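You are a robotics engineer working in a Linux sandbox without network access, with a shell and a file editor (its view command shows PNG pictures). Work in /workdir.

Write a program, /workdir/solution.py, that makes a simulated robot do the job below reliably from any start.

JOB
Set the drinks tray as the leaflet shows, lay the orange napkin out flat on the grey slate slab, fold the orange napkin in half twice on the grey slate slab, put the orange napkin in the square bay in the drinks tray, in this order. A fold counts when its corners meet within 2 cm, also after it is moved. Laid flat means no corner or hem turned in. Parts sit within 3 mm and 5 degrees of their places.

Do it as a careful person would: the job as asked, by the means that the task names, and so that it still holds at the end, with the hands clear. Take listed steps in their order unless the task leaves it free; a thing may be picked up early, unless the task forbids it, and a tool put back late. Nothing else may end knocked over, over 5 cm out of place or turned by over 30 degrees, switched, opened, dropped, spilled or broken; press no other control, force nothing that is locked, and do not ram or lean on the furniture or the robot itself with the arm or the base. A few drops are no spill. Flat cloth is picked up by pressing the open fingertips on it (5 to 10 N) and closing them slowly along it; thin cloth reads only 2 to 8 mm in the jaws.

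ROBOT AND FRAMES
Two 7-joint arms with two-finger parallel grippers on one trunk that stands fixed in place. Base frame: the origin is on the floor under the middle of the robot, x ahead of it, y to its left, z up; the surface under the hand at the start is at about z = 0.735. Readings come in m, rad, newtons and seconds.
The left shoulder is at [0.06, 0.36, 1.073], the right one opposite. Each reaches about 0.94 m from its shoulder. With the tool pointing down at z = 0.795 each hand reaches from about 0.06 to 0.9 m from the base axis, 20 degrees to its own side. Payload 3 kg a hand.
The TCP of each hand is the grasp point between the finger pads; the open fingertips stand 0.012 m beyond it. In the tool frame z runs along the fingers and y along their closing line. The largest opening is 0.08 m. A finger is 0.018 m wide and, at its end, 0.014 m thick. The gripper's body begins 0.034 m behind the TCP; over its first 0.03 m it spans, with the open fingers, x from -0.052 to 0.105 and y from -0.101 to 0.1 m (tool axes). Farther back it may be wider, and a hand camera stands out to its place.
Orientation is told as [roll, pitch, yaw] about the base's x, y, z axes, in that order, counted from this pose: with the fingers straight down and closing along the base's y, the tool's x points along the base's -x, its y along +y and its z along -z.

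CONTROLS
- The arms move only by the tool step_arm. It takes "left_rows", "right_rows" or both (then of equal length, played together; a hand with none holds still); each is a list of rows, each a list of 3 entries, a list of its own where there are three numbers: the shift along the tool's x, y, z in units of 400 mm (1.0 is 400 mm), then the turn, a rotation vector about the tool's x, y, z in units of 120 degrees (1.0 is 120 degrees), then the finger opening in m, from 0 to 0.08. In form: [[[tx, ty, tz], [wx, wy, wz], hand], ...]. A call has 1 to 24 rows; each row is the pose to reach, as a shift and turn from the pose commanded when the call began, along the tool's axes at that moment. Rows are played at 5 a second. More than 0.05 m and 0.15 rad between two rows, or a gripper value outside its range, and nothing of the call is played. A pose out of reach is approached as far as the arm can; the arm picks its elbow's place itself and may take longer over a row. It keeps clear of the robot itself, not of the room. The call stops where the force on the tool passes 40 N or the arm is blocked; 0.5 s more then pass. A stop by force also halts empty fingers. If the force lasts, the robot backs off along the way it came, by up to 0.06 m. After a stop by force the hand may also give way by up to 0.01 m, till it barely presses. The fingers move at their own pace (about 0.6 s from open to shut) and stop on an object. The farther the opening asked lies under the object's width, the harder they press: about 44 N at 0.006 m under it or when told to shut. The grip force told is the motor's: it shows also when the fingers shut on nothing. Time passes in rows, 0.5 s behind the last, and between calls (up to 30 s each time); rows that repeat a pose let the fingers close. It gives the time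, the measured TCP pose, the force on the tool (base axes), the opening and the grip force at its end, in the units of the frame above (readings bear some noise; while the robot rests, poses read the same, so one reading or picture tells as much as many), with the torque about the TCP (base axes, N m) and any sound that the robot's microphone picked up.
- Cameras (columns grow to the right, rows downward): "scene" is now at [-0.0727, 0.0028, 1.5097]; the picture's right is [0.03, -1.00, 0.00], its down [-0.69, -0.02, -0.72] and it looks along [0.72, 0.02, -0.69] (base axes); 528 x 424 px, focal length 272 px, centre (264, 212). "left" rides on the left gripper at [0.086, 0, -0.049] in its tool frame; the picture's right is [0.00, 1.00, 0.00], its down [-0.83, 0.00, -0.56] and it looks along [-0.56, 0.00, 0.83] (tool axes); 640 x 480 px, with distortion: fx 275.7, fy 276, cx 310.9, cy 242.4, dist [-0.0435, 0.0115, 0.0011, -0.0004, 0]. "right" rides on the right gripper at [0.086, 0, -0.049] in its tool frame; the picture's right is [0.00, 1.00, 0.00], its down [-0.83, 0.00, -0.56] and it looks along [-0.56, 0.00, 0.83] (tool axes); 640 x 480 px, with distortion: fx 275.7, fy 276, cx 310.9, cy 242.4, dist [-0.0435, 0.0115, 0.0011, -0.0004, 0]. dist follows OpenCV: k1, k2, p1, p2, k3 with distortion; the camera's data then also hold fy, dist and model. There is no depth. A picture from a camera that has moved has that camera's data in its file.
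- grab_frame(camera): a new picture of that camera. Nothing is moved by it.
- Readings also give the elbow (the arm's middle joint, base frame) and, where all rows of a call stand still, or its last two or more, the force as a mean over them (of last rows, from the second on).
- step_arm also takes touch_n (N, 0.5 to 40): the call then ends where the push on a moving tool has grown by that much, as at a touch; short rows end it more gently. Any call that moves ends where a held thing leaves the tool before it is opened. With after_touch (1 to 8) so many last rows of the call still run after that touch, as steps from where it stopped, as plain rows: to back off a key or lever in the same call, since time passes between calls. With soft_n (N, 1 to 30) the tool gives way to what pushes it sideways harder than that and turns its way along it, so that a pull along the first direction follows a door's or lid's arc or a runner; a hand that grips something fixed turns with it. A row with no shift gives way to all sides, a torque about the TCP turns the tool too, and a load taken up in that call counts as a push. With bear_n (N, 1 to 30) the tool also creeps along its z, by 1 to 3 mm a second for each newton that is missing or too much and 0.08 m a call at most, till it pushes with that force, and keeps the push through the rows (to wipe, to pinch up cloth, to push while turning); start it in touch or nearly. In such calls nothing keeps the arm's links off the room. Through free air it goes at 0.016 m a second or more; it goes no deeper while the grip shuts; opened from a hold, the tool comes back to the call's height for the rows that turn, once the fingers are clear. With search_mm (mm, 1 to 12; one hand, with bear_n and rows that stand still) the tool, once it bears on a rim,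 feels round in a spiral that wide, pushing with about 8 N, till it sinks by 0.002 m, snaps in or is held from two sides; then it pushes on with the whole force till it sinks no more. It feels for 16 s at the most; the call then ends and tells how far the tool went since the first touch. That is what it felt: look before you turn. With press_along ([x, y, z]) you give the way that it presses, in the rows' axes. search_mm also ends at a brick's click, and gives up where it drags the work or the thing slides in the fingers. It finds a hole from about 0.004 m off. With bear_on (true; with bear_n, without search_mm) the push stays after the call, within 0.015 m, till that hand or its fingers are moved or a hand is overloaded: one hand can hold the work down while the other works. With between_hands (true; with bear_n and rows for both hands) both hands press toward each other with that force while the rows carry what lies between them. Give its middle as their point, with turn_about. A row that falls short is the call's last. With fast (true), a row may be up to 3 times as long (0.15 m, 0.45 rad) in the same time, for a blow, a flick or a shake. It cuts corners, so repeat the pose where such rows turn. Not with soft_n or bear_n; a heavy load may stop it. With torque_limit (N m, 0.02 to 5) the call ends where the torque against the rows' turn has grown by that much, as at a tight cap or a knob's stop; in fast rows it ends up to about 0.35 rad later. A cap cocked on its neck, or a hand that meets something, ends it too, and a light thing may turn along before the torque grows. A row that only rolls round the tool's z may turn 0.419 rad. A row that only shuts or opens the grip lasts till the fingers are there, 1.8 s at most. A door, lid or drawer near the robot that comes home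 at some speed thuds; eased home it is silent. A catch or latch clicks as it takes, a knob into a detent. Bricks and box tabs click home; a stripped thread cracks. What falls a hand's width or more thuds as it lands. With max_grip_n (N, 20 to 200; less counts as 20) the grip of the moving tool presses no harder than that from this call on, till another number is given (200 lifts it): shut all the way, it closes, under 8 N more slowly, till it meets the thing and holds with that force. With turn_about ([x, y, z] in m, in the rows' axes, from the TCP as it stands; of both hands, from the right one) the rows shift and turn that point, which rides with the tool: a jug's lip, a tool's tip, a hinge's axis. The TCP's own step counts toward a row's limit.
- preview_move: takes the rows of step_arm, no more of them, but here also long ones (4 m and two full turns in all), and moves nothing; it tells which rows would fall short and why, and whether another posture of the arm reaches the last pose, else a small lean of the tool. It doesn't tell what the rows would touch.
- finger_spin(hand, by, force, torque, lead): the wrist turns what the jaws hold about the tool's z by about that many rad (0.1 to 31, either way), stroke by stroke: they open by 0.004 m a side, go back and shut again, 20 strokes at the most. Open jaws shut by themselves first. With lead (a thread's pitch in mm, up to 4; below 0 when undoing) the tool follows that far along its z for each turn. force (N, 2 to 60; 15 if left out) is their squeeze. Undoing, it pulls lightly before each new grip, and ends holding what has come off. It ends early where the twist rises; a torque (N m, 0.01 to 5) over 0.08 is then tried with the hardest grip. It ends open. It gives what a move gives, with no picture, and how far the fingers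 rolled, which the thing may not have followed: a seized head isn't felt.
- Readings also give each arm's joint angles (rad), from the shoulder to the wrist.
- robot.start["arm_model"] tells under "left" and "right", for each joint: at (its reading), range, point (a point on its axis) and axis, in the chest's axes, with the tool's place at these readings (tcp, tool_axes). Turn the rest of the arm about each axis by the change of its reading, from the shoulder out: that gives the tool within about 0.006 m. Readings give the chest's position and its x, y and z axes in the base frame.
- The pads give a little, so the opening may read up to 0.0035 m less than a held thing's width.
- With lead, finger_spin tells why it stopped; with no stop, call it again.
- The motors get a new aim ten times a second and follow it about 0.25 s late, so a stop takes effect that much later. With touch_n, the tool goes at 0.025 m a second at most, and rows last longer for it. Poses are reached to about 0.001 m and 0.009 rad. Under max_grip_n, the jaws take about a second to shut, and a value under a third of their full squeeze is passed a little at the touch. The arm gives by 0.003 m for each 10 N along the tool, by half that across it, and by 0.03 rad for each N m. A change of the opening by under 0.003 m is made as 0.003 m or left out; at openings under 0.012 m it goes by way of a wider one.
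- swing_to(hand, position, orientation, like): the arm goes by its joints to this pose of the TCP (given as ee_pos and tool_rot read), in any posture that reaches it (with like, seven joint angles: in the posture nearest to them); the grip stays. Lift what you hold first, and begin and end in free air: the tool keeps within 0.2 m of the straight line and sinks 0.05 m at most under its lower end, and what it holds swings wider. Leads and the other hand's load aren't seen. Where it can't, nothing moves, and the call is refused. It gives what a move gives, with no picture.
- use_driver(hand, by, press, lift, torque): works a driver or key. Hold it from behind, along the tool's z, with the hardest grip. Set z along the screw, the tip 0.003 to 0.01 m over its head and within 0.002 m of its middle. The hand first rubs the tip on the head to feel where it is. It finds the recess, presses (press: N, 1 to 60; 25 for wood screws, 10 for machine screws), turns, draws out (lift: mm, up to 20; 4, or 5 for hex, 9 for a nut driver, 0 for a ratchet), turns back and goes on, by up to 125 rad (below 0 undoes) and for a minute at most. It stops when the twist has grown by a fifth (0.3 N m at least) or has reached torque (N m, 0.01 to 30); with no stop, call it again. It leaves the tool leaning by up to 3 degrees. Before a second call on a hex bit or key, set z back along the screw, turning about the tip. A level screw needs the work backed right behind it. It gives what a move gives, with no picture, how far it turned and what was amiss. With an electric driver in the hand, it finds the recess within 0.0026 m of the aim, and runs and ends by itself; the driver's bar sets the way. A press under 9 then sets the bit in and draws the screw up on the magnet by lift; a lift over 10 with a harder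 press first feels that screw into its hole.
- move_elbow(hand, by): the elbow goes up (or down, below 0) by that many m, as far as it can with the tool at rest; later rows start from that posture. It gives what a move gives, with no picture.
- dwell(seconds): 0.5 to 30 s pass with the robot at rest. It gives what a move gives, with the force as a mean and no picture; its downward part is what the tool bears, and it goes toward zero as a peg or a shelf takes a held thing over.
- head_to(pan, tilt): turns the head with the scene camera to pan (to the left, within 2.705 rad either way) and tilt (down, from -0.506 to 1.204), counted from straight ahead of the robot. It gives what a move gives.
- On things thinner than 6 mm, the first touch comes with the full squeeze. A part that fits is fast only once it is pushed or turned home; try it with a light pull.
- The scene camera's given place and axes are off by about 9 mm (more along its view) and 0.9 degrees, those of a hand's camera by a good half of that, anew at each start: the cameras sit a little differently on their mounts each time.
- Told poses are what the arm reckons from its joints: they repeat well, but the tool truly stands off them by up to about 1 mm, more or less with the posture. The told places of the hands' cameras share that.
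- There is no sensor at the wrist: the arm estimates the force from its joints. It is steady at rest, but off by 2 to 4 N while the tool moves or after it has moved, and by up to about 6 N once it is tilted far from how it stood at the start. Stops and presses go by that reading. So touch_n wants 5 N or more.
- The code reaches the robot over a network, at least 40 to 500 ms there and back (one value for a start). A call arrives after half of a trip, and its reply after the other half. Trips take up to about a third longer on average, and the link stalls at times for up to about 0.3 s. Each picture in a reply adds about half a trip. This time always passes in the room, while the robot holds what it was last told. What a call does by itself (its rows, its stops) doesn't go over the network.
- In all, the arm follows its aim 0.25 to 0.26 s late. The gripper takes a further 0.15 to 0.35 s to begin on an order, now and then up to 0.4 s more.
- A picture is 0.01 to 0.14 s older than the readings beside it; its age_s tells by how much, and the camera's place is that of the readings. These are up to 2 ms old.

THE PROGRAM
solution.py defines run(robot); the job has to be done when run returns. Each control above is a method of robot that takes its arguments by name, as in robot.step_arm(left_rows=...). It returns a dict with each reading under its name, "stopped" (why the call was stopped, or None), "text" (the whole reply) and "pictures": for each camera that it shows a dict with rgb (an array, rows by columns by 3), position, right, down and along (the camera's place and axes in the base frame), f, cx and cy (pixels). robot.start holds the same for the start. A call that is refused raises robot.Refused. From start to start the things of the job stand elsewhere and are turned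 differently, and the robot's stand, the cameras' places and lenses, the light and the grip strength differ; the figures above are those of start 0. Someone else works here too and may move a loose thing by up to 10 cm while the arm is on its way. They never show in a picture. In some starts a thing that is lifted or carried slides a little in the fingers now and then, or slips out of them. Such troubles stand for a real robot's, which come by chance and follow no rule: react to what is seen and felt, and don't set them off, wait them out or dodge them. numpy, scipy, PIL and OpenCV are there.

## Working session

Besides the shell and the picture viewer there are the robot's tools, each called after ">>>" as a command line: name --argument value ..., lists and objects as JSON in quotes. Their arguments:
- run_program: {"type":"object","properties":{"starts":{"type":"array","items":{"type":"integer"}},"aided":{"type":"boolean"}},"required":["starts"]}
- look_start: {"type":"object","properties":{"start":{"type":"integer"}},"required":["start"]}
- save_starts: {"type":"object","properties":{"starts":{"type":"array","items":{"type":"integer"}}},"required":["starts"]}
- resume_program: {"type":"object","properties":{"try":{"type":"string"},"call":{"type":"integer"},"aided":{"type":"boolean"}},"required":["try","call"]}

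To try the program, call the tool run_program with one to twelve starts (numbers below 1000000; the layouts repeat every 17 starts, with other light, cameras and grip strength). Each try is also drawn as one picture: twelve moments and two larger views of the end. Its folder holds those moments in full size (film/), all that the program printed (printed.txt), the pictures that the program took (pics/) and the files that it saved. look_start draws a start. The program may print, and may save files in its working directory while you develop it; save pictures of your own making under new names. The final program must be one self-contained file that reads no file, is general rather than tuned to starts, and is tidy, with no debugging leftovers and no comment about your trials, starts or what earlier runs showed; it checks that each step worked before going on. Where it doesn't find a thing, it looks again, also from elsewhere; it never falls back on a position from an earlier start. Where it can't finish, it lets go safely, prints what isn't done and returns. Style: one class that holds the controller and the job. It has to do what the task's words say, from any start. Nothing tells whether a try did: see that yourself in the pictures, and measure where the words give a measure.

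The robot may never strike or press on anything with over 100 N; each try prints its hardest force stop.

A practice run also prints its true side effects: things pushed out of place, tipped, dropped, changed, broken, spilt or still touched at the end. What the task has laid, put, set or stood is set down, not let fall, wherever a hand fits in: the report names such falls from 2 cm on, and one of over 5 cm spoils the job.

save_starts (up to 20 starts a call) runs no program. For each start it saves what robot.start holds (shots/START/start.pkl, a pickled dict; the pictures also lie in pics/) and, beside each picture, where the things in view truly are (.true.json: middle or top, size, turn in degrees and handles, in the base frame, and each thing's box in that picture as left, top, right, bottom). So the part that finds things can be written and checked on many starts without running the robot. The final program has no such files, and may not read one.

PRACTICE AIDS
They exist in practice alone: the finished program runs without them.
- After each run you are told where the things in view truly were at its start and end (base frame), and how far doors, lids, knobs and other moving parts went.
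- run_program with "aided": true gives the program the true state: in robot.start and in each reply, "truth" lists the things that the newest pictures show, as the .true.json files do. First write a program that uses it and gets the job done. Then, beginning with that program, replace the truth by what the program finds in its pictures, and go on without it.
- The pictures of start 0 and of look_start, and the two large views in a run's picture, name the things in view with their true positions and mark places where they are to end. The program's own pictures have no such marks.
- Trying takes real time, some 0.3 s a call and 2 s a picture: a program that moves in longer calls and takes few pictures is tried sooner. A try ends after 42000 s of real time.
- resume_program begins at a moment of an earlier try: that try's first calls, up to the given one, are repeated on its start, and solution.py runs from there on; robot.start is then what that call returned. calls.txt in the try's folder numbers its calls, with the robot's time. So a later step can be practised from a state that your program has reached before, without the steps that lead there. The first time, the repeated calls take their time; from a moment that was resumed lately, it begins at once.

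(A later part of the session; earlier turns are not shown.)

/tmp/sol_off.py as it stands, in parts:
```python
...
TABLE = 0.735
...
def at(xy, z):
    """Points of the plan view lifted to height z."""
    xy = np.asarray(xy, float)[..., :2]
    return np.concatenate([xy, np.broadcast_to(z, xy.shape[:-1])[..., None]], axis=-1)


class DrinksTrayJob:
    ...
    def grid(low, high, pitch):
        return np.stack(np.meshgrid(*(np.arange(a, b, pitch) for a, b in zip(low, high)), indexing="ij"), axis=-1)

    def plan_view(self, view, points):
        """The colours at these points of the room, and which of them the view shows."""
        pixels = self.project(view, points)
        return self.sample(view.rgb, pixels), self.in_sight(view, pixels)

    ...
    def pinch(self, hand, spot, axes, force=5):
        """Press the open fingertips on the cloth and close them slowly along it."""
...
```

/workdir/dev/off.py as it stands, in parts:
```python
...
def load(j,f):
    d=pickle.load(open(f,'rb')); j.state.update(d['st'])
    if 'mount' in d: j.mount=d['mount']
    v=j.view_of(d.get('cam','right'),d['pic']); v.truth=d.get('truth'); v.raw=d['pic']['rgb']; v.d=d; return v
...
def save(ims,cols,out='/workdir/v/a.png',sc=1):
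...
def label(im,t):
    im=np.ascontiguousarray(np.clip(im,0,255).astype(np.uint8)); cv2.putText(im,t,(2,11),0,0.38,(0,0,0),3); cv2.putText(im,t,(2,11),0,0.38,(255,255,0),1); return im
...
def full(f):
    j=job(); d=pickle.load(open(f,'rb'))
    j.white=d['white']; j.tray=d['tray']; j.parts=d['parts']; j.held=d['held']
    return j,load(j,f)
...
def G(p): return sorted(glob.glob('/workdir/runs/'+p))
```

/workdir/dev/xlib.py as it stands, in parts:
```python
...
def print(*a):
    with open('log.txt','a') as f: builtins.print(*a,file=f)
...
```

```bash
cd /workdir && cat dev/p2_camera.py dev/p5_plan.py dev/xp.py dev/x10.py dev/xlib.py
```

```text
    # ----------------------------------------------------------------- cameras

    def look(self, camera):
        return self.view_of(camera, self.robot.grab_frame(camera=camera)["pictures"][camera])

    def view_of(self, camera, picture):
        rgb = cv2.GaussianBlur(np.asarray(picture["rgb"], np.float32), (0, 0), 0.6)
        view = SimpleNamespace(
            camera=camera, rgb=rgb, origin=np.array(picture["position"], float),
            axes=Rotation.from_matrix(np.column_stack([picture[k] for k in ("right", "down", "along")])).as_matrix(),
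            focal=np.array([picture["f"], picture.get("fy", picture["f"])]),
            centre=np.array([picture["cx"], picture["cy"]]), dist=np.array(picture.get("dist", np.zeros(5)), float),
            free=np.ones(rgb.shape[:2], np.uint8))
        if camera in HANDS:
            view.tool, view.gap = self.pose(camera), self.width(camera)
            self.mask_fingers(view)
        return view

    def mask_fingers(self, view):
        """Mark the pixels that the camera's own hand covers."""
        position, axes = view.tool
        view.free[:] = 1
        for side in (-1, 1):
            for low, high in zip(FINGER[:-1], FINGER[1:]):
                corners = np.array([(x * half, side * (view.gap / 2 + y), z) for z, half, inner, outer in (low, high)
                                    for x in (-1, 1) for y in (inner, outer)])
                self.paint(view, view.free, position + corners @ axes.T, 0)
        palm = np.array([(x, y, -0.037) for x in (-0.02, 0.02) for y in np.linspace(-0.04, 0.04, 5)])
        view.free[max(0, int(self.project(view, position + palm @ axes.T)[:, 1].min())):] = 0
        margin = 4 if self.mount[view.camera].any() else 22
        view.free = cv2.erode(view.free, cv2.getStructuringElement(cv2.MORPH_ELLIPSE, (2 * margin + 1,) * 2))

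    def paint(self, view, canvas, points, value):
        cv2.fillConvexPoly(canvas, cv2.convexHull(np.round(self.project(view, points)).astype(np.int32)), value)

    def frame(self, view):
        """The camera's place and axes with the error of its mount taken out."""
        mount = self.mount[view.camera]
        return view.origin + view.axes @ mount[:3], turned(view.axes, mount[3:])

    def project(self, view, points):
        origin, axes = self.frame(view)
        local = (points - origin) @ axes
        depth = np.maximum(local[..., 2], 0.005)
        x, y = local[..., 0] / depth, local[..., 1] / depth
        k1, k2, p1, p2, k3 = view.dist[:5]
        r2 = np.minimum(x * x + y * y, 3.0)
        gain = 1 + r2 * (k1 + r2 * (k2 + r2 * k3)) + np.clip(2 * (p1 * y + p2 * x), -0.02, 0.02)
        return np.stack([x * gain + p2 * r2, y * gain + p1 * r2], axis=-1) * view.focal + view.centre

    def rays(self, view, pixels):
        matrix = np.array([[view.focal[0], 0, view.centre[0]], [0, view.focal[1], view.centre[1]], [0, 0, 1]])
        flat = cv2.undistortPoints(np.asarray(pixels, float).reshape(-1, 1, 2), matrix, view.dist)
        return unit(at(flat.reshape(np.shape(pixels)), 1.0) @ self.frame(view)[1].T)

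    @staticmethod
    def sample(image, pixels):
        flat = np.asarray(pixels, np.float32).reshape(-1, 2)
        padded = np.resize(flat, (-(-max(len(flat), 1) // 512), 512, 2))
        values = cv2.remap(image, padded, None, cv2.INTER_LINEAR, borderMode=cv2.BORDER_REPLICATE)
        return values.reshape(-1, *image.shape[2:])[:len(flat)].reshape(pixels.shape[:-1] + image.shape[2:])

    def in_sight(self, view, pixels, free=None):
        size = np.array(view.rgb.shape[1::-1])
        return np.all((pixels > 2) & (pixels < size - 3), axis=-1) & (self.sample(view.free if free is None else free, pixels) > 0)

    @staticmethod
    def grid(low, high, pitch):
        return np.stack(np.meshgrid(*(np.arange(a, b, pitch) for a, b in zip(low, high)), indexing="ij"), axis=-1)

    def plan_view(self, view, points):
        """The colours at these points of the room, and which of them the view shows."""
        pixels = self.project(view, points)
        return self.sample(view.rgb, pixels), self.in_sight(view, pixels)

    def tones(self, view, rgb=None):
        """Redness, yellowness and lightness, each as a logarithm and counted from the bay's lining."""
        tone = np.log(((view.rgb if rgb is None else rgb) + 14.0) / (self.white[view.camera] + 14.0).astype(np.float32))
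        return tone[..., 0] - tone[..., 1], tone[..., 1] - tone[..., 2], np.maximum(tone[..., 0], tone[..., 1])

    def edge_strength(self, view, pixels, normals, offsets, rising=False):
        """How sharply the colour changes along each normal; where rising is set, only getting brighter counts."""
        probes = pixels[:, None] + offsets[:, None] * normals[:, None]
        profile = sum(self.sample(view.rgb, probes + k * across(normals)[:, None]) for k in (-1, 0, 1)) / 3
        slope = 2 * ndimage.gaussian_filter1d(profile, 1.1, axis=1, order=1, mode="nearest")
        return np.where(np.reshape(rising, (-1, 1)), np.maximum(slope.sum(-1), 0) / 3 ** 0.5, length(slope))

    def find_edges(self, view, pixels, normals, reach, rising=False, free=None):
        """Where the picture's edges cross these normals, and how clear they are (0 to 1)."""
        offsets = np.arange(-reach - 2, reach + 2.01, 0.5)
        strength = self.edge_strength(view, pixels, normals, offsets, rising)[:, 3:-3]
        middle, offsets = strength[:, 1:-1], offsets[4:-4]
        peaks = (middle >= strength[:, :-2]) & (middle > strength[:, 2:])
        best = np.argmax(peaks * middle * np.exp(-0.5 * (offsets / reach) ** 2), axis=1)
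        rows = np.arange(len(best))
        before, peak, after = (strength[rows, best + k] for k in range(3))
        shift = offsets[best] + np.clip(0.25 * (after - before) / np.maximum(2 * peak - before - after, 1e-6), -0.5, 0.5)
        seen = np.all([self.in_sight(view, pixels + k * (reach + 1) * normals, free) for k in (-1, 0, 1)], axis=0)
        return pixels + shift[:, None] * normals, seen * peaks[rows, best] * ramp(peak, 3.0, 17.0)

    # ------------------------------------------------------ reach and clearance

    def wrist(self, hand, positions, axes):
        """Where the wrist is for these poses of the tool, with the arm as little stretched as can be."""
        along = axes[..., 2]
        flange = positions - WRIST_BACK * along
        home = at(self.shoulder[hand] - flange, 0.0)
        return flange + WRIST_ASIDE * unit(home - np.sum(home * along, axis=-1)[..., None] * along)

    def spare_reach(self, hand, positions, axes):
        return ARM_LENGTH - length(self.wrist(hand, positions, axes) - self.shoulder[hand])

    def within_reach(self, hand, position, axes):
        short = max(0.0, 0.002 - self.spare_reach(hand, position, axes))
        return position + short * unit(at(self.shoulder[hand] - position, 0.0)), axes

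    def easy_yaw(self, hand, position):
        """The yaw at which the last joint is in the middle of its range."""
        return bearing(position - self.shoulder[hand]) - SIDE[hand] * np.pi / 4

    def surface_points(self, part):
        profile = PROFILES[part.kind]
        levels = np.union1d(profile[:, 1], np.arange(0, profile[-1, 1], 0.012))
        circle = heading(np.linspace(0, 2 * np.pi, 16, endpoint=False))
        return self.to_room(part, np.concatenate([at(np.interp(z, profile[:, 1], profile[:, 0]) * circle, z) for z in levels]))

    def obstacles(self, leave_out=None):
        deck = self.grid(-TRAY_HALF, TRAY_HALF + 0.002, 0.017)
        deck = at(self.on_tray(deck[np.any(np.abs(deck - BAY_MIDDLE) > BAY_HALF - 0.002, axis=-1)]), TRAY_TOP)
        return np.concatenate([deck, self.leaflet, self.heap] + [self.surface_points(p) for p in self.parts if p is not leave_out])

    def clearance(self, hand, positions, axes, opening, points):
        """For each of the tool's poses, the gap between the hand and the table or the nearest point."""
        points = points[length(points - positions.mean(axis=0)) < 0.33]
        points = np.vstack([points, [[9.0, 9.0, 9.0]]]).astype(np.float32)
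        x, y, z = np.moveaxis((points - positions[:, None].astype(np.float32)) @ axes.astype(np.float32), -1, 0)

        def outside(*gaps):
            depth = np.minimum(np.max(gaps, axis=0).min(axis=1), 0)
            return np.sqrt(sum(np.maximum(gap, 0) ** 2 for gap in gaps).min(axis=1)) + depth

        def beyond(value, low, high):
            return np.abs(value - float(low + high) / 2) - float(high - low) / 2

        gaps = [outside(*(beyond(v, a, b) for v, a, b in zip((x, y, z), low, high))) for low, high in HAND_BOXES]
        gaps += [outside(np.hypot(x, y) - radius, beyond(z, low, high)) for radius, low, high in HAND_DRUMS]
        thickness = 0.015 + 0.012 * ramp(-z, 0.008, 0.022)
        gaps.append(1.6 * outside(np.abs(x) - 0.01, np.abs(np.abs(y) - (opening + thickness) / 2) - thickness / 2, beyond(z, -0.035, 0.012)))
        wrist = self.wrist(hand, positions, axes)
        for back in (0.0, 0.08, 0.16):
            joint = wrist + back * unit(self.shoulder[hand] - wrist)
            gaps += [length(points - joint[:, None]).min(axis=1) - 0.075, joint[:, 2] - 0.06 - TABLE]
        corners = np.array([corner for box in HAND_BOXES for corner in itertools.product(*box.T)])
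        gaps.append(positions[:, 2] + (axes[:, 2] @ corners.T).min(axis=1) - TABLE)
        return np.min(gaps, axis=0)

    def lean_and_twist(self, hand, position, axes):
        """The tool's lean as a rotation vector, and its yaw counted within the range of the last joint."""
        lean = swing(-UP, axes[..., 2])
        yaw = bearing(-(rotation(-lean) @ axes)[..., 0])
        easy = self.easy_yaw(hand, position)
        return lean, easy + wrap(yaw - easy)

    def sweep(self, hand, start, end, count):
        """Poses from start to end that take the wrist the way round that it can go."""
        (lean0, yaw0), (lean1, yaw1) = self.lean_and_twist(hand, *start), self.lean_and_twist(hand, *end)
        return [self.within_reach(hand, start[0] + (end[0] - start[0]) * s,
                                  rotation(lean0 + (lean1 - lean0) * s) @ attitude(yaw0 + (yaw1 - yaw0) * s))
                for s in np.linspace(0, 1, count)]

    def travel(self, hand, position, axes, opening=None):
        """Rise as little as clears everything on the way, go over and sink to the pose."""
        position, (here, facing) = np.asarray(position, float), self.pose(hand)
        points = self.obstacles()
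        lowest = max(here[2], position[2])
        for height in np.arange(lowest, max(lowest, 1.06) + 0.001, 0.015):
            route = self.sweep(hand, (at(here, height), facing), (at(position, height), axes), 16)
            if all(self.passes(hand, pose, points) for pose in route):
                break
        rise = self.line(self.pose(hand), route[0], self.rows_needed(self.pose(hand), route[0], 0.03), self.opening[hand])
        opening = self.opening[hand] if opening is None else opening
        rows = sum(max(length(b[0] - a[0]) / 0.04, length(turn_between(a[1], b[1])) / 0.13) for a, b in zip(route, route[1:]))
        over = [(*pose, opening) for pose in self.sweep(hand, route[0], route[-1], int(rows) + 2)]
        sink = self.line(route[-1], (position, axes), self.rows_needed(route[-1], (position, axes), 0.025), opening)
        return self.play({hand: rise + over + over[-1:] + sink})

    def passes(self, hand, pose, points):
        if self.held[hand]:
            load = self.surface_points(self.carried(hand, pose))
            centre = load.mean(axis=0)
            under = length((points - centre)[:, :2]) < length((load - centre)[:, :2]).max() + 0.015
            if points[under, 2].max(initial=TABLE) + 0.012 > load[:, 2].min():
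                return False
        return self.clearance(hand, pose[0][None], pose[1][None], 0.07, points)[0] > 0.018

    def park(self, hand):
        rest = np.array([0.38, SIDE[hand] * 0.56, 1.03])
        if length(self.pose(hand)[0] - rest) > 0.02:
            self.travel(hand, rest, attitude(self.easy_yaw(hand, rest)))

    def make_room_for(self, hand):
        self.park(OTHER[hand])

    def inspect(self, point, count=3, distance=0.25):
        """Pictures of a point from sides as different as one hand can get to."""
        hand = "left" if point[1] > 0.03 else "right"
        pitches, yaws = (angles.ravel() for angles in np.meshgrid([0.9, 0.6, 0.3, 0.1, -0.1], YAWS[::2]))
        axes = Rotation.from_euler("yz", np.c_[pitches, yaws]).as_matrix() @ FINGERS_DOWN
        positions, gazes = point - axes @ (EYE + distance * GAZE), axes @ GAZE
        twist = np.abs(self.lean_and_twist(hand, positions, axes)[1] - self.easy_yaw(hand, positions))
        room = self.clearance(hand, positions, axes, 0.08, self.obstacles())
        merit = np.minimum(20 * self.spare_reach(hand, positions, axes), 0) - 10 * (twist > 2.7) - 10 * (room < 0.02) - 0.02 * twist
        self.make_room_for(hand)
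        views, apart = [], 2.0 - gazes[:, 2]
        for _ in range(count):
            best = np.argmax(merit + apart)
            apart = np.minimum(apart, length(gazes - gazes[best]))
            self.travel(hand, positions[best], axes[best], 0.08)
            views.append(self.look(hand))
        return views

import glob,traceback
class XP(X):
    def look(s,c):
        v=super().look(c)
        if s.slab is not None: s.ntop=s.n; s.tell(s.tag)
        return v
    def tell(s,tag):
        try:
            n=s.nap(); C=s.corners()
            print('SHOT',s.n,tag,s.state['time_s'],'open',n['lies_open'],'top',n['top_z'],np.round((C-[0,0,TABLE])*1e3).astype(int).tolist(),'sides',np.round(length(C-np.roll(C,1,0))*1e3))
        except Exception as e: print('SHOT',s.n,tag,'no truth')
    def mark(s,a,b):
        f=glob.glob(f'{s.ntop:03d}*.pkl')[0]; d=pickle.load(open(f,'rb')); d.setdefault('marks',[]).append((a,b)); pickle.dump(d,open(f,'wb'))
    def survey_napkin(s):
        s.tag='top'; n=super().survey_napkin(); s.tag='mid'
        print(f'NAP {n.share:.2f}',n.whole.astype(int),np.round(length(n.sides)*1e3).astype(int)); return n
    def pinch(s,h,spot,axes,*a):
        d=axes[:2,1]*s.opening[h]/2; s.mark(spot-d,spot+d)
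        try: super().pinch(h,spot,axes,*a)
        finally: s.log('pinch',h)
    def drag(s,a,b,*k): s.mark(a,b); super().drag(a,b,*k)
    def hang(s,*a):
        r=super().hang(*a); print(f'SPAN {r:.3f}'); n=s.ntop; s.tag='hang'; s.look('scene'); s.tag='mid'; s.ntop=n; return r
    def recover(s,m):
        print('MISHAP',m,[f.name for f in traceback.extract_tb(m.__traceback__)][1:],s.state['time_s']); super().recover(m)
    def prepare(s):
        try: s.set_tray()
        except Unfinished as e: print('TRAY',e)
        s.tag='start'; s.find_slab(s.view_from_above(np.array([0.69,s.tray[1]+0.37])))
        print('INIT',s.slab.ravel(),s.stage,s.state['time_s']); s.keep()
    KEEP=('mount','white','tray','parts','leaflet','heap','slab','stage')
    def keep(s): pickle.dump({k:getattr(s,k) for k in s.KEEP},open('state.pk','wb'))
    @classmethod
    def resume(cls,robot,run):
        st=pickle.load(open(sorted(glob.glob(f'/workdir/runs/{run}/*.pkl'))[0],'rb'))['st']; st.update({k:v for k,v in robot.start.items() if k!='pictures'})
        st.update(robot.dwell(seconds=0.5))
        s=cls(SimpleNamespace(start=st)); s.robot=robot; s.__dict__.update(pickle.load(open(f'/workdir/runs/{run}/state.pk','rb'))); s.keep()
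        s.opening={h:0.0 if s.width(h)<0.012 else min(0.08,s.width(h)) for h in HANDS}; print('INIT'); return s
    def crumple(s,rng):
        n=s.survey_napkin(); k=rng.integers(4); p=n.points[k]+0.03*unit(n.centre-n.points[k]); a=s.footing('left',p,[0,-1.57])
        s.hover('left',p,a); s.pinch('left',p,a,3); m=s.stage-[0.03,0.0]; y=rng.uniform(-3,1.5)
        s.carry({'left':[(m,0.38,y)]},0.04); s.carry({'left':[(m+rng.uniform(-.05,.05,2),z,y) for z in (0.28,0.2,0.12,0.05)]},0.03); s.release(['left'])
def guarded(f):
    def run(robot):
        try: f(robot)
        except Exception: print('CRASH',traceback.format_exc()[-700:])
    return run
@guarded
def run(robot):
    s=XP(robot); s.prepare()
    try:
        n=s.spread_napkin(); print('FLAT',s.state['time_s'])
        s.fold_once(n); n=s.survey_napkin(); s.fold_again(n); n=s.survey_napkin()
    except (Unfinished,Mishap) as e: print('END',e)

import pickle, time, builtins
def print(*a):
    with open('log.txt','a') as f: builtins.print(*a,file=f)
np.set_printoptions(precision=4,suppress=True,linewidth=200)
class X(DrinksTrayJob):
    t0=time.time(); n=0
    def log(s,m,h='left'):
        print(m,s.state['time_s'],round(time.time()-s.t0,1),s.state[h+'_ee_pos'],s.state[h+'_tool_rot'],s.state[h+'_ft_force'],s.state[h+'_width'],s.state[h+'_grasp_force'],(s.state['stopped'] or '')[:70],[l for l in s.state['text'].split('\n') if 'reach' in l or 'sound' in l or 'search' in l or 'felt' in l])
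    def snap(s,c,name=''):
        rep=s.robot.grab_frame(camera=c)
        s.n+=1
        pickle.dump(dict(mount=s.mount,white=s.white,tray=s.tray,parts=s.parts,held=s.held,pic=rep['pictures'][c],cam=c,truth=rep.get('truth'),st={k:v for k,v in s.state.items() if k not in('pictures',)}),open(f'{s.n:03d}{name}.pkl','wb'))
        if 'truth' in rep: s.state['truth']=rep['truth']
        return rep
    def nap(s):
        return [t for t in s.state['truth'] if 'napkin' in t['name']][0]
    def corners(s): return np.array(s.nap()['own_corners'])
    def yawto(s,h,p,yaw,pitch=0,opening=None,step=0.04):
        p0,R=s.pose(h); e=Rotation.from_matrix(R@FINGERS_DOWN).as_euler('xyz')
        mid=lambda q: bearing(q-s.shoulder[h])-SIDE[h]*0.785
        p=np.array(p,float)
        y0=mid(p0)+wrap(e[2]-mid(p0)); y1=mid(p)+wrap(yaw-mid(p))
        return s.through(h,[(p0+(p-p0)*k,attitude(y0+(y1-y0)*k,e[1]+(pitch-e[1])*k,e[0]*(1-k))) for k in (1/3,2/3,1)],opening,step)
    def xpinch(s,h,xy,yaw,pitch=0,w=0.04,force=7,z0=0.765):
        s.yawto(h,at(xy,0.82),yaw,pitch,w); s.move(h,at(xy,z0))
        s.move(h,at(xy,0.735),step=0.005,touch_n=6); s.log('touch',h)
        s.fingers(h,[w,w]+list(np.arange(w-0.005,0.004,-0.005))+[0,0],bear_n=force)
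        s.fingers(h,[0]); s.log('pinch',h)
    def play(s,paths,**o):
        r=super().play(paths,**o); s.left_to_go={h:np.round((s.pose(h)[0]-p[-1][0])*1e3,1) for h,p in paths.items()}
        if r or 'search_mm' in o or 'reach' in s.state['text'] or 'sound' in s.state['text']:
            for h in paths: s.log(f'  !{h} {s.left_to_go[h]}',h)
        return r
    tag=''
    def look(s,c):
        return s.view_of(c,s.snap(c,s.tag)['pictures'][c])
    NAMES={'decanter':'decanter','stopper':'glass stopper','pot':'olive pot','lid':'pot lid','glass':'liqueur glass','ring':'stopper ring'}
    def err(s,p):
        T=[t for t in s.state.get('truth') or [] if t['name'].endswith(s.NAMES[p.kind])]
        if not T: return None
        c=p.foot+p.axis*PROFILES[p.kind][-1,1]/2
        return np.round(min((c-t['centre'] for t in T),key=length)*1e3,1)
    def survey(s):
        s.tag='sv'; super().survey(); print('SURVEY',s.state['time_s'],s.tray,' '.join(f"{p.kind[:3]}({p.foot[0]:.2f},{p.foot[1]:.2f}){getattr(p,'vote',0)*getattr(p,'quality',0):.2f}" for p in s.parts))
    def plan_step(s,c,g):
        p=super().plan_step(c,g); print('PLAN',g.kind,p.hand,f'cost {p.cost:.1f}',np.round(np.degrees([p.pitch,p.take,p.put])),p.part.foot,p.goal.foot,'' if p.goal is g else f'RELAY {p.goal.axis}',s.state['time_s']); return p
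    def take(s,p):
        s.tag='t'+p.part.kind; r=super().take(p); s.log(f' take {r}',p.hand); return r
    def put(s,p):
        s.tag='p'+p.part.kind; r=super().put(p); s.log(f' put {r} {s.err(p.goal)}',p.hand); return r
    def fit_part(s,views,part,*a,**k):
        r=super().fit_part(views,part,*a,**k)
        if s.tag!='sv': print('   fit',s.n,r.kind,np.round((r.foot-part.foot)*1e3,1),np.round(np.degrees(r.axis-part.axis),1),f'q {r.quality:.2f} err',s.err(r))
        return r
    def fit_tray(s,*a,**k):
        t=s.tray; r=super().fit_tray(*a,**k); print('   tray',s.n,np.round((s.tray-t)*1e3,1),np.round(r,2)); return r
    def fit_tumbled(s,v,k,c):
        t=time.time(); r=super().fit_tumbled(v,k,c); T=[t for t in s.state.get('truth') or [] if t['name'].endswith(s.NAMES[k])]
        T=min(T,key=lambda t:length(t['centre']-c),default={})
        print('TUMBLED',s.n,k,c,r.axis,f'q {r.quality:.2f} v {r.vote:.2f}',s.err(r),'tilt',round(np.degrees(np.arccos(r.axis[2]))),T.get('tilt'),round(time.time()-t)); return r
    def sits_well(s,v,p):
        r=super().sits_well(v,p)
        if not r or len(v)>1: print('SITS',s.n,p.kind,r,s.err(p))
        return r
    def check_held(s,v,*a):
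        h=s.held[v.camera]; super().check_held(v,*a)
        if s.held[v.camera] is not h: print('SLID',s.n,h.kind,(s.held[v.camera].foot-h.foot)*1e3,s.err(s.carried(v.camera)))
```

```bash
cd /workdir && cat dev/lp.py dev/ls.py dev/cv.py dev/mock.py dev/build.sh; for s in 0 1 3 6 12; do echo == $s; python3 dev/ls.py 019_start$s | grep -B1 ' hang ' | cut -c1-220 | head -12; done
```

```text
import sys,re
for r in sys.argv[1:]:
    print('\n==',r,end=''); on=False
    for l in open(f'/workdir/runs/{r}/log.txt'):
        on|=l.startswith('INIT') or l.startswith('CRASH')
        w=l.split()
        if not on or not w: continue
        if w[0]=='SHOT':
            if w[2]=='top': print(f'\n{w[1]}:{w[5] if "open" in l else ""}',end=' ')
        elif w[0]=='NAP': print(''.join(re.findall(r'\[.*?\]',l)[0][1:-1].split()),end=' ')
        elif w[0]=='pinch': print('p%.1f'%(1e3*float(re.findall(r'\] ([\d.]+) ([\d.]+) ',l)[-1][0])),end=' ')
        elif w[0]=='SPAN': print('S'+w[1][2:],end=' ')
        elif w[0]=='MISHAP': f=re.findall(r"'(\w+)'",l); print('MIS',*[h for h in('left','right') if h in l],'>'.join(x for x in f if x not in('spread_napkin','open_out')).replace('check_',''),end=' ')
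        elif w[0][0]=='!':
            if 'changed by as' not in l: print(w[0][:2]+('(lost)' if 'held thing' in l else '(arm)' if 'other arm' in l else '(reach)' if 'reach' in l else '(force)' if 'force' in l else '(?)'),end=' ')
        else: print(re.sub(r'(\.\d{3})\d+',r'\1',l.strip())[:150],end=' ')
print()
import sys,re
for r in sys.argv[1:]:
    print('==',r); on=False
    for l in open(f'/workdir/runs/{r}/log.txt'):
        on|=l.startswith('INIT')
        if not on: continue
        w=l.split()
        if w[0]=='SHOT' and 'open' in l:
            C=eval(re.search(r'(\[\[.*\]\])',l).group(1)); print(w[1],w[2],w[5],'z',*[c[2] for c in C],'sides',*re.findall(r'\d+',l.split('sides')[1]))
        elif w[0]=='touch' or 'changed by as' in l and w[0][0]=='!': continue
        elif w[0][0]=='!': print(w[0],re.sub(r'\s+',' ',l.split(']')[0].split('[')[1]),l.split(']',4)[4][-95:].strip())
        elif w[0] in('pinch','stretch'): print(w[0],re.findall(r'\[.*?\]',l)[0 if w[0]=='pinch' else 2].replace(' ',''),*re.findall(r'\] ([\d.]+) ([\d.]+) ',l)[-1],'stop' if 'stopped' in l else '')
        else: print(re.sub(r'(\.\d{3})\d+',r'\1',l.strip())[:150])
# usage: cv.py cols scale files... : plan views of the slab with outline, corners, true corners
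exec(open('/workdir/dev/off.py').read())
def slab_of(f):
    g=os.path.dirname(f)+'/state.pk'
    if os.path.exists(g) and 'slab' in pickle.load(open(g,'rb')): return pickle.load(open(g,'rb'))['slab']
    T=[t for t in pickle.load(open(f,"rb"))["truth"] or [] if "slab" in t["name"]]
    if T: return np.array(T[0]["top"][:2])+np.array([[-.178,-.165],[.178,.165]])
    g=sorted(glob.glob(os.path.dirname(f)+'/*start.pkl')) or sorted(glob.glob('/workdir/runs/*_'+os.path.dirname(f).split('_')[1]+'/*start.pkl'))
    j,v=full(g[0]); j.find_slab(v); return j.slab
def plan(f,sc=0.7,marks=True):
    j,v=full(f); j.slab=slab_of(f); n=j.see_napkin(v)
    low=j.slab[0]-[0.05,0.04]; high=j.slab[1]+[0.01,0.03]
    P=j.grid(low,high,0.001/sc)[::-1,::-1]; col,seen=j.plan_view(v,at(P,TABLE+0.002))
    T=truth([v],'napkin') if v.truth else []; T=T[0] if T else {}
    im=label(col*seen[...,None],f"{f.split('/')[-2][9:]}/{os.path.basename(f)[:-4]} {T.get('lies_open')} a{(n.share if n else 0):.2f}")
    px=lambda q:tuple(((P[0,0]-np.array(q[:2]))*1000*sc)[::-1].round().astype(int).tolist())
    for i,q in enumerate(T.get('own_corners',[])):
        cv2.circle(im,px(q),2,(0,0,255),-1); cv2.putText(im,f"{i}:{(q[2]-TABLE)*1e3:.0f}",tuple(np.add(px(q),4).tolist()),0,0.3,(255,255,255),1)
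    if n and marks:
        for c in j.outline_corners(n.outline):
            for w,r in zip(c.ways,c.runs): cv2.line(im,px(c.point),px(c.point+w*0.025),(0,255,0) if j.is_whole(n.outline,c) else (0,200,255),1)
    for a,b in v.d.get('marks',[]): cv2.arrowedLine(im,px(a),px(b),(255,255,255),1,tipLength=0.06)
    return im
if __name__=='__main__':
    save([plan(f,float(sys.argv[2]),not os.environ.get('N')) for f in sys.argv[3:]],int(sys.argv[1]))
# smoke test: python3 dev/mock.py top1.pkl top2.pkl ... (textures advance at every release); runs solution.run with set_tray skipped
import sys,os,pickle,glob,numpy as np,cv2
files=[os.path.abspath(f) for f in sys.argv[1:]]
exec(compile(open('/workdir/solution.py').read(),'/workdir/solution.py','exec'))
os.system('rm -rf /tmp/mock; mkdir -p /tmp/mock'); os.chdir('/tmp/mock')
D=[pickle.load(open(f,'rb')) for f in files]
class R:
    class Refused(Exception): pass
    def __init__(r):
        r.start=pickle.load(open('/workdir/shots/0/start.pkl','rb')); r.start['truth']=D[0]['truth']; r.s={k:v for k,v in r.start.items() if k!='pictures'}; r.j=DrinksTrayJob(r); r.k=0; r.calls=0
    def step_arm(r,left_rows=None,right_rows=None,**o):
        r.j.state=r.s; r.s['stopped']=None; r.s['text']=''; r.calls+=1; adv=False
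        assert not(left_rows and right_rows) or len(left_rows)==len(right_rows)
        for h,rows in (('left',left_rows),('right',right_rows)):
            if not rows: continue
            assert len(rows)<=24; p,a=r.j.pose(h); lp,la=p,a; r.s['time_s']+=0.2*len(rows)+0.7
            for t,w,g in rows:
                q=p+a@np.array(t)*0.4; b=turned(a,np.array(w)*np.radians(120)); assert 0<=g<=0.08,g
                assert length(q-lp)<0.05 and length(turn_between(la,b))<0.15,(length(q-lp),length(turn_between(la,b))); lp,la=q,b
            if r.j.spare_reach(h,q,b)<-0.003: sys.stdout.write(f'short {h} {q}\n')
            q[2]=max(q[2],0.7485); r.s[h+'_ee_pos']=q.round(4).tolist(); r.s[h+'_tool_rot']=Rotation.from_matrix(b@FINGERS_DOWN).as_euler('xyz').round(3).tolist()
            adv|=h=='left' and (r.s[h+'_width']<0.01<g or 'bear_n' in o and g>0.05); r.s[h+'_width']=max(g,0.002)
        r.k=min(r.k+adv,len(D)-1); return dict(r.s)
    def dwell(r,seconds): return dict(r.s)
    def grab_frame(r,camera):
        d=D[r.k]; j=r.j; j.mount=d['mount']
        if camera=='scene': return dict(pictures=r.start['pictures'],truth=d['truth'])
        j.state=d['st']; src=j.view_of(d['cam'],d['pic']); j.state=r.s; p,a=j.pose(camera)
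        pic=dict(d['pic'],position=p+a@EYE,right=a@[0,1,0],down=a@[-0.83,0,-0.56],along=a@GAZE); v=j.view_of(camera,pic)
        ray=j.rays(v,np.stack(np.meshgrid(np.arange(640.),np.arange(480.)),-1)); o=j.frame(v)[0]
        pic['rgb']=j.sample(src.rgb,j.project(src,o+ray*((TABLE+0.002-o[2])/np.minimum(ray[...,2],-0.01))[...,None])).astype(np.uint8)
        return dict(pictures={camera:pic},truth=d['truth'])
def fake(s):
    for k in ('mount','white','tray'): setattr(s,k,D[0][k])
    s.parts=[p for p in D[0]['parts'] if p.seat is not None]
DrinksTrayJob.set_tray=fake
if os.environ.get('FLAT'): DrinksTrayJob.lies_flat=lambda s,n:True
r=R(); run(r); sys.stdout.write(f'ok {r.calls} calls {r.s["time_s"]:.0f} s\n'); os.system(r"grep -v '^SHOT\|^pinch' log.txt | cut -c1-150 | head -${H:-14}")
#!/bin/bash
cd /workdir
if [ -z "$1" ]; then cat dev/p[0-9]*.py dev/tail.py > solution.py; else cat dev/p[0-9]*.py dev/xlib.py $(for f in "$@"; do echo dev/$f; done) > solution.py; fi
python3 dev/lint.py
== 0
SPAN 0.212
78 hang 0.22 z 223 180 177 253 sides 30 254 42 222
--
SPAN 0.233
80 hang 0.21 z 288 182 173 295 sides 14 256 43 249
== 1
SPAN 0.302
72 hang 0.22 z 137 273 173 309 sides 220 210 226 167
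--
SPAN 0.244
76 hang 0.22 z 292 115 290 298 sides 63 183 219 201
--
SPAN 0.293
80 hang 0.22 z 310 199 285 192 sides 137 181 174 234
--
SPAN 0.232
82 hang 0.1 z 77 90 287 297 sides 223 224 204 243
--
== 3
SPAN 0.289
73 hang 0.36 z 112 284 257 238 sides 171 235 238 146
--
SPAN 0.227
75 hang 0.07 z 281 286 56 65 sides 218 266 233 239
--
SPAN 0.233
77 hang 0.07 z 287 285 78 75 sides 212 256 208 250
--
SPAN 0.232
79 hang 0.1 z 60 75 273 277 sides 217 259 201 262
--
== 6
SPAN 0.189
120 hang 0.18 z 299 221 252 123 sides 222 198 59 146
--
SPAN 0.212
130 hang 0.18 z 181 290 232 173 sides 215 111 246 75
== 12
SPAN 0.211
73 hang 0.27 z 100 259 209 255 sides 195 182 133 151
--
SPAN 0.232
75 hang 0.15 z 252 265 117 96 sides 162 215 154 217
--
SPAN 0.232
77 hang 0.1 z 236 266 131 107 sides 133 207 137 204
--
SPAN 0.225
79 hang 0.1 z 106 94 275 284 sides 181 227 193 215
--
```

```bash
cd /workdir && python3 dev/lp.py 019_start0 019_start1 019_start3 019_start6 019_start12 | cut -c1-200; python3 dev/cv.py 6 0.6 $(for s in 0 1 3 6 12; do ls runs/019_start$s/*top.pkl | head -1; done) $(ls runs/019_start3/*{top,mid}.pkl | sort | head -7 | tail -7)
```

```text
== 019_start0INIT [0.542 0.149 0.896 0.477] [0.719  0.343] 496.0 
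76:0.31 0001 !l(lost) p2.9 p1.7 S212 p1.7 S233 
81:0.33 0110 p3.2 MIS right trail 
84:0.31 0000 p10.2 !r(arm) !r(arm) MIS right pinch_corner>hover>arrival 
86:0.31 0000 p1.7 !r(arm) MIS right pinch_corner>hover>arrival !r(arm) 
89:0.35 0000 p2.2 MIS right pinch_corner>hover 
92:0.42 0000 p2.3 MIS right trail 
95:0.41 1000 p2.4 !r(arm) MIS right trail 
98:0.33 0001 p2.8 !r(arm) MIS right pinch_corner>hover>arrival !r(arm) 
101:0.29 0110 p3.1 MIS right trail 
103:0.22 1001 p2.8 MIS right trail 
106:0.31 1000 p3.4 !r(arm) MIS right pinch_corner>hover>arrival !r(arm) 
109:0.29 1110 p2.5 !r(arm) MIS right pinch_corner>hover>arrival !r(arm) END the napkin does not lie flat 
== 019_start1INIT [0.54   0.144 0.898  0.476] [0.719 0.317] 372.6 
70:0.28 0001 p2.0 p2.4 S302 p0.0 MIS left pinch_corner>pinch>pinch>pinches 
74:0.57 0011 p2.4 p2.0 S244 p0.0 MIS left pinch_corner>pinch>pinch>pinches 
78:0.41 0101 p2.4 p2.4 S293 p10.5 S232 
83:0.89 0011 p10.9 p9.2 S249 p2.4 S232 
88:0.4 0000 p2.4 p2.0 S286 MIS left pinch_corner>hover 
92:0.46 0000 p2.0 p3.4 S332 p1.4 S232 
97:0.72 0111 p2.4 p2.0 S221 
99:0.44 0011 p2.4 p3.1 S263 p1.7 !l(lost) !r(lost) MIS left lay_out>hang>hang>carry>pinches 
104:0.32 0000 p2.4 p2.4 S239 p2.7 S226 
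110:0.32 0000 p2.4 p2.0 S297 p1.4 S231 
115:0.75 0111 p2.0 p2.7 S233 
117:0.41 1010 p2.0 p2.0 S233 !l(arm) !l(arm) p43.5 MIS left pinch_corner>pinch>pinch>touch_down>arrival END the napkin does not lie flat 
== 019_start3INIT [0.54   0.146 0.898  0.478] [0.719  0.327] 416.1 
70:0.33 0001 p1.9 p2.1 S289 p1.9 S227 
76:0.88 1110 p2.7 p2.2 S233 
78:0.52 1111 p2.1 p2.1 S232 
80:0.9 0110 p2.6 p2.2 S232 
82:0.51 0111 p2.9 !r(arm) MIS right pinch_corner>hover>arrival !r(arm) 
85:0.32 0000 p2.6 p2.7 S231 p10.1 S231 
91:0.31 0001 p2.2 p2.2 S238 p1.4 S230 
96:0.74 0010 p2.6 !r(force) MIS right pinch_corner>hover>arrival 
99:0.38 0101 p11.0 p2.1 S264 p2.2 S229 
104:0.81 0100 p2.2 !r(arm) MIS right pinch_corner>hover>arrival !r(arm) 
107:0.31 1001 p6.7 !r(arm) MIS right pinch_corner>hover>arrival !r(arm) 
110:0.38 0000 p2.4 !r(arm) MIS right pinch_corner>hover>arrival !r(arm) END the napkin does not lie flat 
== 019_start6INIT [0.542  0.197 0.898  0.527] [0.72   0.388] 610.1 
105:0.33 0011 p2.2 MIS right trail 
108:0.46 0010 p10.3 MIS right trail 
111:0.33 1000 p2.8 !r(arm) MIS right pinch_corner>hover>arrival !r(arm) 
114:0.31 0000 p3.2 !r(arm) MIS right pinch_corner>hover>arrival !r(arm) 
117:0.34 1011 p2.4 p2.2 S189 p0.0 MIS left pinch_corner>pinch>pinch>pinches 
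122:0.35 0001 p2.2 MIS right trail 
125:0.41 0100 p3.1 MIS right trail 
127:0.27 0110 p10.3 p2.6 S212 p0.0 MIS left pinch_corner>pinch>pinch>pinches 
132:0.41 0100 p4.3 !r(arm) MIS right pinch_corner>hover>arrival !r(arm) 
135:0.31 1000 p2.2 !r(arm) MIS right pinch_corner>hover>arrival !r(arm) 
138:0.42 0100 p8.4 MIS right trail 
141:0.33 0000 p3.1 !r(arm) !r(arm) MIS right pinch_corner>hover>arrival END the napkin does not lie flat 
== 019_start12INIT [0.542  0.045 0.898  0.377] [0.72   0.230] 436.2 
71:0.42 0001 p2.1 p2.4 S211 p1.8 S232 
76:0.66 0111 p3.0 p9.6 S232 
78:0.34 1111 p10.8 p2.7 S225 
80:0.76 1111 
81:0.81 1111 
82:0.81 1111 
83:0.81 1111 
84:0.81 1111 
85:0.81 1111 p4.8 p9.0 S225 
87:0.75 1111 
88:0.81 1111 
89:0.8 1111 END the napkin does not lie flat 
```

View /workdir/v/a.png

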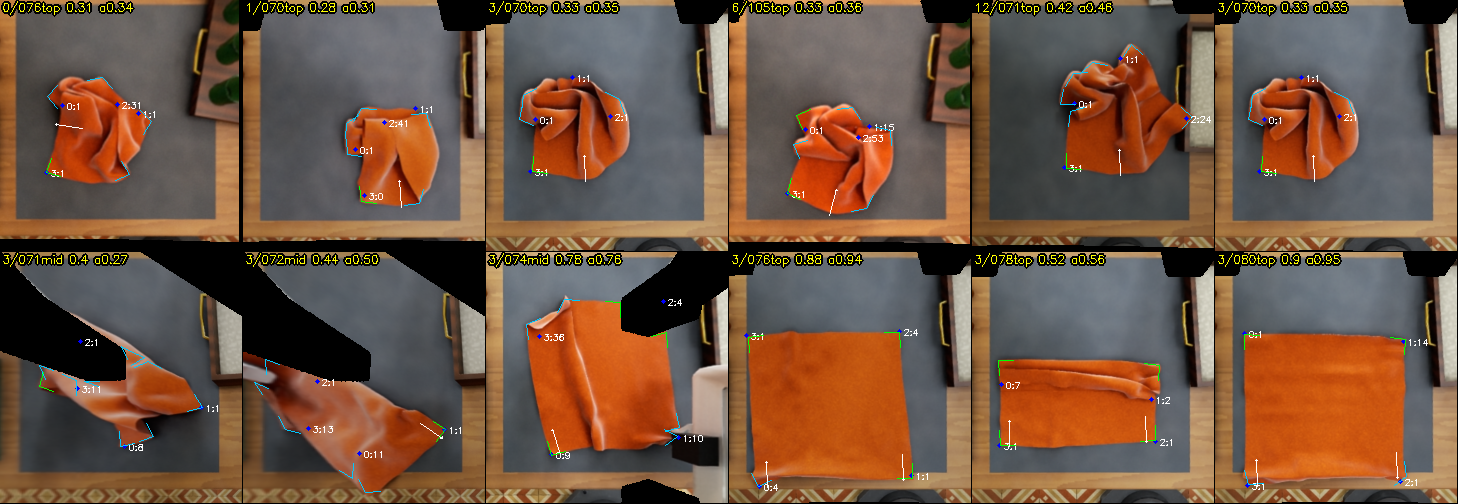

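```bash
cd /workdir
cat dev/off.py; python3 - <<'E'
import json,glob
for s in range(17):
    T=json.load(open(glob.glob(f'/workdir/shots/{s}/pics/*scene.true.json')[0]))
    T=T if isinstance(T,list) else T.get('things',T)
    print(s,[(t['name'][:12],t.get('top'),t.get('size'),t.get('turn')) for t in T if 'slab' in t['name'] or 'table' in t['name']], [(t.get('centre'),t.get('turn')) for t in T if t['name'].endswith('drinks tray') and 'bay' not in t['name']][:1])
E
```

```text
import glob,pickle,sys,os
src=''.join(open(f).read() for f in sorted(glob.glob('/workdir/dev/p[0-9]*.py')))
open('/tmp/sol_off.py','w').write(src)
exec(compile(src,'/tmp/sol_off.py','exec'),globals())
np.set_printoptions(precision=4,suppress=True,linewidth=200)
SURVEY=[0,1,19,3,5,6,24,9,10,28,12,13]
def job():
    return DrinksTrayJob(SimpleNamespace(start=pickle.load(open('/workdir/shots/0/start.pkl','rb'))))
def load(j,f):
    d=pickle.load(open(f,'rb')); j.state.update(d['st'])
    if 'mount' in d: j.mount=d['mount']
    v=j.view_of(d.get('cam','right'),d['pic']); v.truth=d.get('truth'); v.raw=d['pic']['rgb']; v.d=d; return v
def truth(vs,name):
    o={}
    for v in vs:
        for t in v.truth:
            if t['name'].endswith(name): o[str(t)]=t
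    return list(o.values())
def save(ims,cols,out='/workdir/v/a.png',sc=1):
    ims=[np.clip(i,0,255).astype(np.uint8) for i in ims]
    ims=[np.dstack([i]*3) if i.ndim==2 else i for i in ims]
    H=max(i.shape[0] for i in ims);W=max(i.shape[1] for i in ims)
    ims=[cv2.copyMakeBorder(i,0,H-i.shape[0]+1,0,W-i.shape[1]+1,0) for i in ims]
    while len(ims)%cols: ims.append(ims[0]*0)
    im=np.vstack([np.hstack(ims[i:i+cols]) for i in range(0,len(ims),cols)])[:,:,::-1]
    if sc!=1: im=cv2.resize(im,None,fx=sc,fy=sc,interpolation=cv2.INTER_AREA if sc<1 else cv2.INTER_CUBIC)
    cv2.imwrite(out,im)
def label(im,t):
    im=np.ascontiguousarray(np.clip(im,0,255).astype(np.uint8)); cv2.putText(im,t,(2,11),0,0.38,(0,0,0),3); cv2.putText(im,t,(2,11),0,0.38,(255,255,0),1); return im
NAMES={'decanter':'decanter','stopper':'glass stopper','pot':'olive pot','lid':'pot lid','glass':'liqueur glass','ring':'stopper ring'}
def trueparts(j,vs):
    return [j.part(k,[*t['centre'][:2],t['foot_top_z'][0]]) for k,n in NAMES.items() for t in truth(vs,n)]
def survey(s):
    cal=pickle.load(open('/workdir/dev/cal.pkl','rb'))
    j=job(); j.mount=cal[s][0]; j.tray=cal[s][1]['right']
    vs=[load(j,f) for f in sorted(glob.glob(f'/workdir/runs/006_start{s}/*.pkl'))]
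    j.balance_colours(vs[:5]); j.balance_colours(vs[5:8])
    return j,vs
def full(f):
    j=job(); d=pickle.load(open(f,'rb'))
    j.white=d['white']; j.tray=d['tray']; j.parts=d['parts']; j.held=d['held']
    return j,load(j,f)
def dots(im,P,c,sc=1):
    for q in P: cv2.circle(im,tuple(np.round(np.clip((q+0.5)*sc-0.5,-9999,9999)).astype(int).tolist()),1 if sc>1.5 else 0,c,-1)
def overlay(j,v,parts=None,sc=1):
    im=cv2.resize(v.raw,None,fx=sc,fy=sc,interpolation=cv2.INTER_CUBIC)
    for p in (j.parts+([j.carried(v.camera)] if j.held.get(v.camera) else []) if parts is None else parts):
        try: dots(im,j.outline(v,p)[1],(255,0,255),sc)
        except Exception as e: pass
    P=j.tray_edges(v,False)[0]; dots(im,j.project(v,at(j.on_tray(P),P[:,2])),(0,255,255),sc)
    return im
def G(p): return sorted(glob.glob('/workdir/runs/'+p))
0 [('grey slate s', [0.72, 0.313, 0.735], [0.36, 0.335], None)] [([0.782, -0.018, 0.746], None)]
1 [('grey slate s', [0.72, 0.313, 0.735], [0.36, 0.335], None)] [([0.784, -0.059, 0.746], None)]
2 [('grey slate s', [0.72, 0.263, 0.735], [0.36, 0.335], None)] [([0.768, -0.121, 0.746], None)]
3 [('grey slate s', [0.72, 0.313, 0.735], [0.36, 0.335], None)] [([0.796, -0.043, 0.746], None)]
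4 [('grey slate s', [0.72, 0.313, 0.735], [0.36, 0.335], None)] [([0.787, -0.091, 0.746], None)]
5 [('grey slate s', [0.72, 0.313, 0.735], [0.36, 0.335], None)] [([0.797, 0.003, 0.746], None)]
6 [] [([0.784, 0.026, 0.746], None)]
7 [] [([0.796, -0.062, 0.746], None)]
8 [('grey slate s', [0.72, 0.313, 0.735], [0.36, 0.335], None)] [([0.793, 0.004, 0.746], None)]
9 [('grey slate s', [0.72, 0.313, 0.735], [0.36, 0.335], None)] [([0.803, -0.017, 0.746], None)]
10 [('grey slate s', [0.72, 0.313, 0.735], [0.36, 0.335], None)] [([0.801, -0.05, 0.746], None)]
11 [('grey slate s', [0.72, 0.313, 0.735], [0.36, 0.335], None)] [([0.787, -0.067, 0.746], None)]
12 [('grey slate s', [0.72, 0.213, 0.735], [0.36, 0.335], None)] [([0.757, -0.132, 0.746], None)]
13 [('grey slate s', [0.72, 0.213, 0.735], [0.36, 0.335], None)] [([0.799, -0.103, 0.746], None)]
14 [('grey slate s', [0.72, 0.313, 0.735], [0.36, 0.335], None)] [([0.793, -0.068, 0.746], None)]
15 [('grey slate s', [0.72, 0.313, 0.735], [0.36, 0.335], None)] [([0.781, -0.096, 0.746], None)]
16 [('grey slate s', [0.72, 0.313, 0.735], [0.36, 0.335], None)] [([0.787, -0.064, 0.746], None)]
```

```bash
cd /workdir && cat > /tmp/e.py <<'E'
exec(open('/workdir/dev/off.py').read())
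ims=[]
for s in (0,1,3,6,12):
    f=G(f'019_start{s}/*start.pkl')[0]; j,v=full(f)
    P=j.grid((0.42,-0.1),(0.98,0.8),0.002)[::-1,::-1]; col,seen=j.plan_view(v,at(P,TABLE)); im=label(col*seen[...,None],str(s))
    for x in (0.5,0.54): im[int((0.98-x)/0.002)-1,::6]=(0,0,255)
    for y in (0,0.2,0.4,0.6): im[::8,int((0.8-y)/0.002)-1]=(0,255,255)
    ims.append(im)
    Q=j.grid((0.47,0.2),(0.55,0.45),0.001); c,_=j.plan_view(v,at(Q,TABLE)); sd=c.std(axis=1).sum(-1); print(s,0.47+0.001*np.argmin(np.diff(sd)),sd[::5].round())
save(ims,3)
E
python3 /tmp/e.py
```

```text
0 0.511 [121. 121. 121. 121. 121. 121. 121. 122. 110.  40.  42.  38.  41.  49.  34.  26.  26.]
1 0.51 [120. 120. 120. 121. 121. 121. 121. 120.  98.  33.  34.  31.  35.  42.  28.  23.  23.]
3 0.51 [125. 125. 125. 126. 124. 125. 126. 132. 114.  38.  42.  38.  43.  51.  31.  29.  29.]
6 0.512 [102. 102. 102. 102. 102. 103. 103. 105. 111.  29.  36.  34.  34.  33.  38.  29.  37.]
12 0.511 [88. 88. 88. 88. 88. 88. 83. 85. 88. 21. 25. 34. 41. 43. 27. 43. 44.]
```

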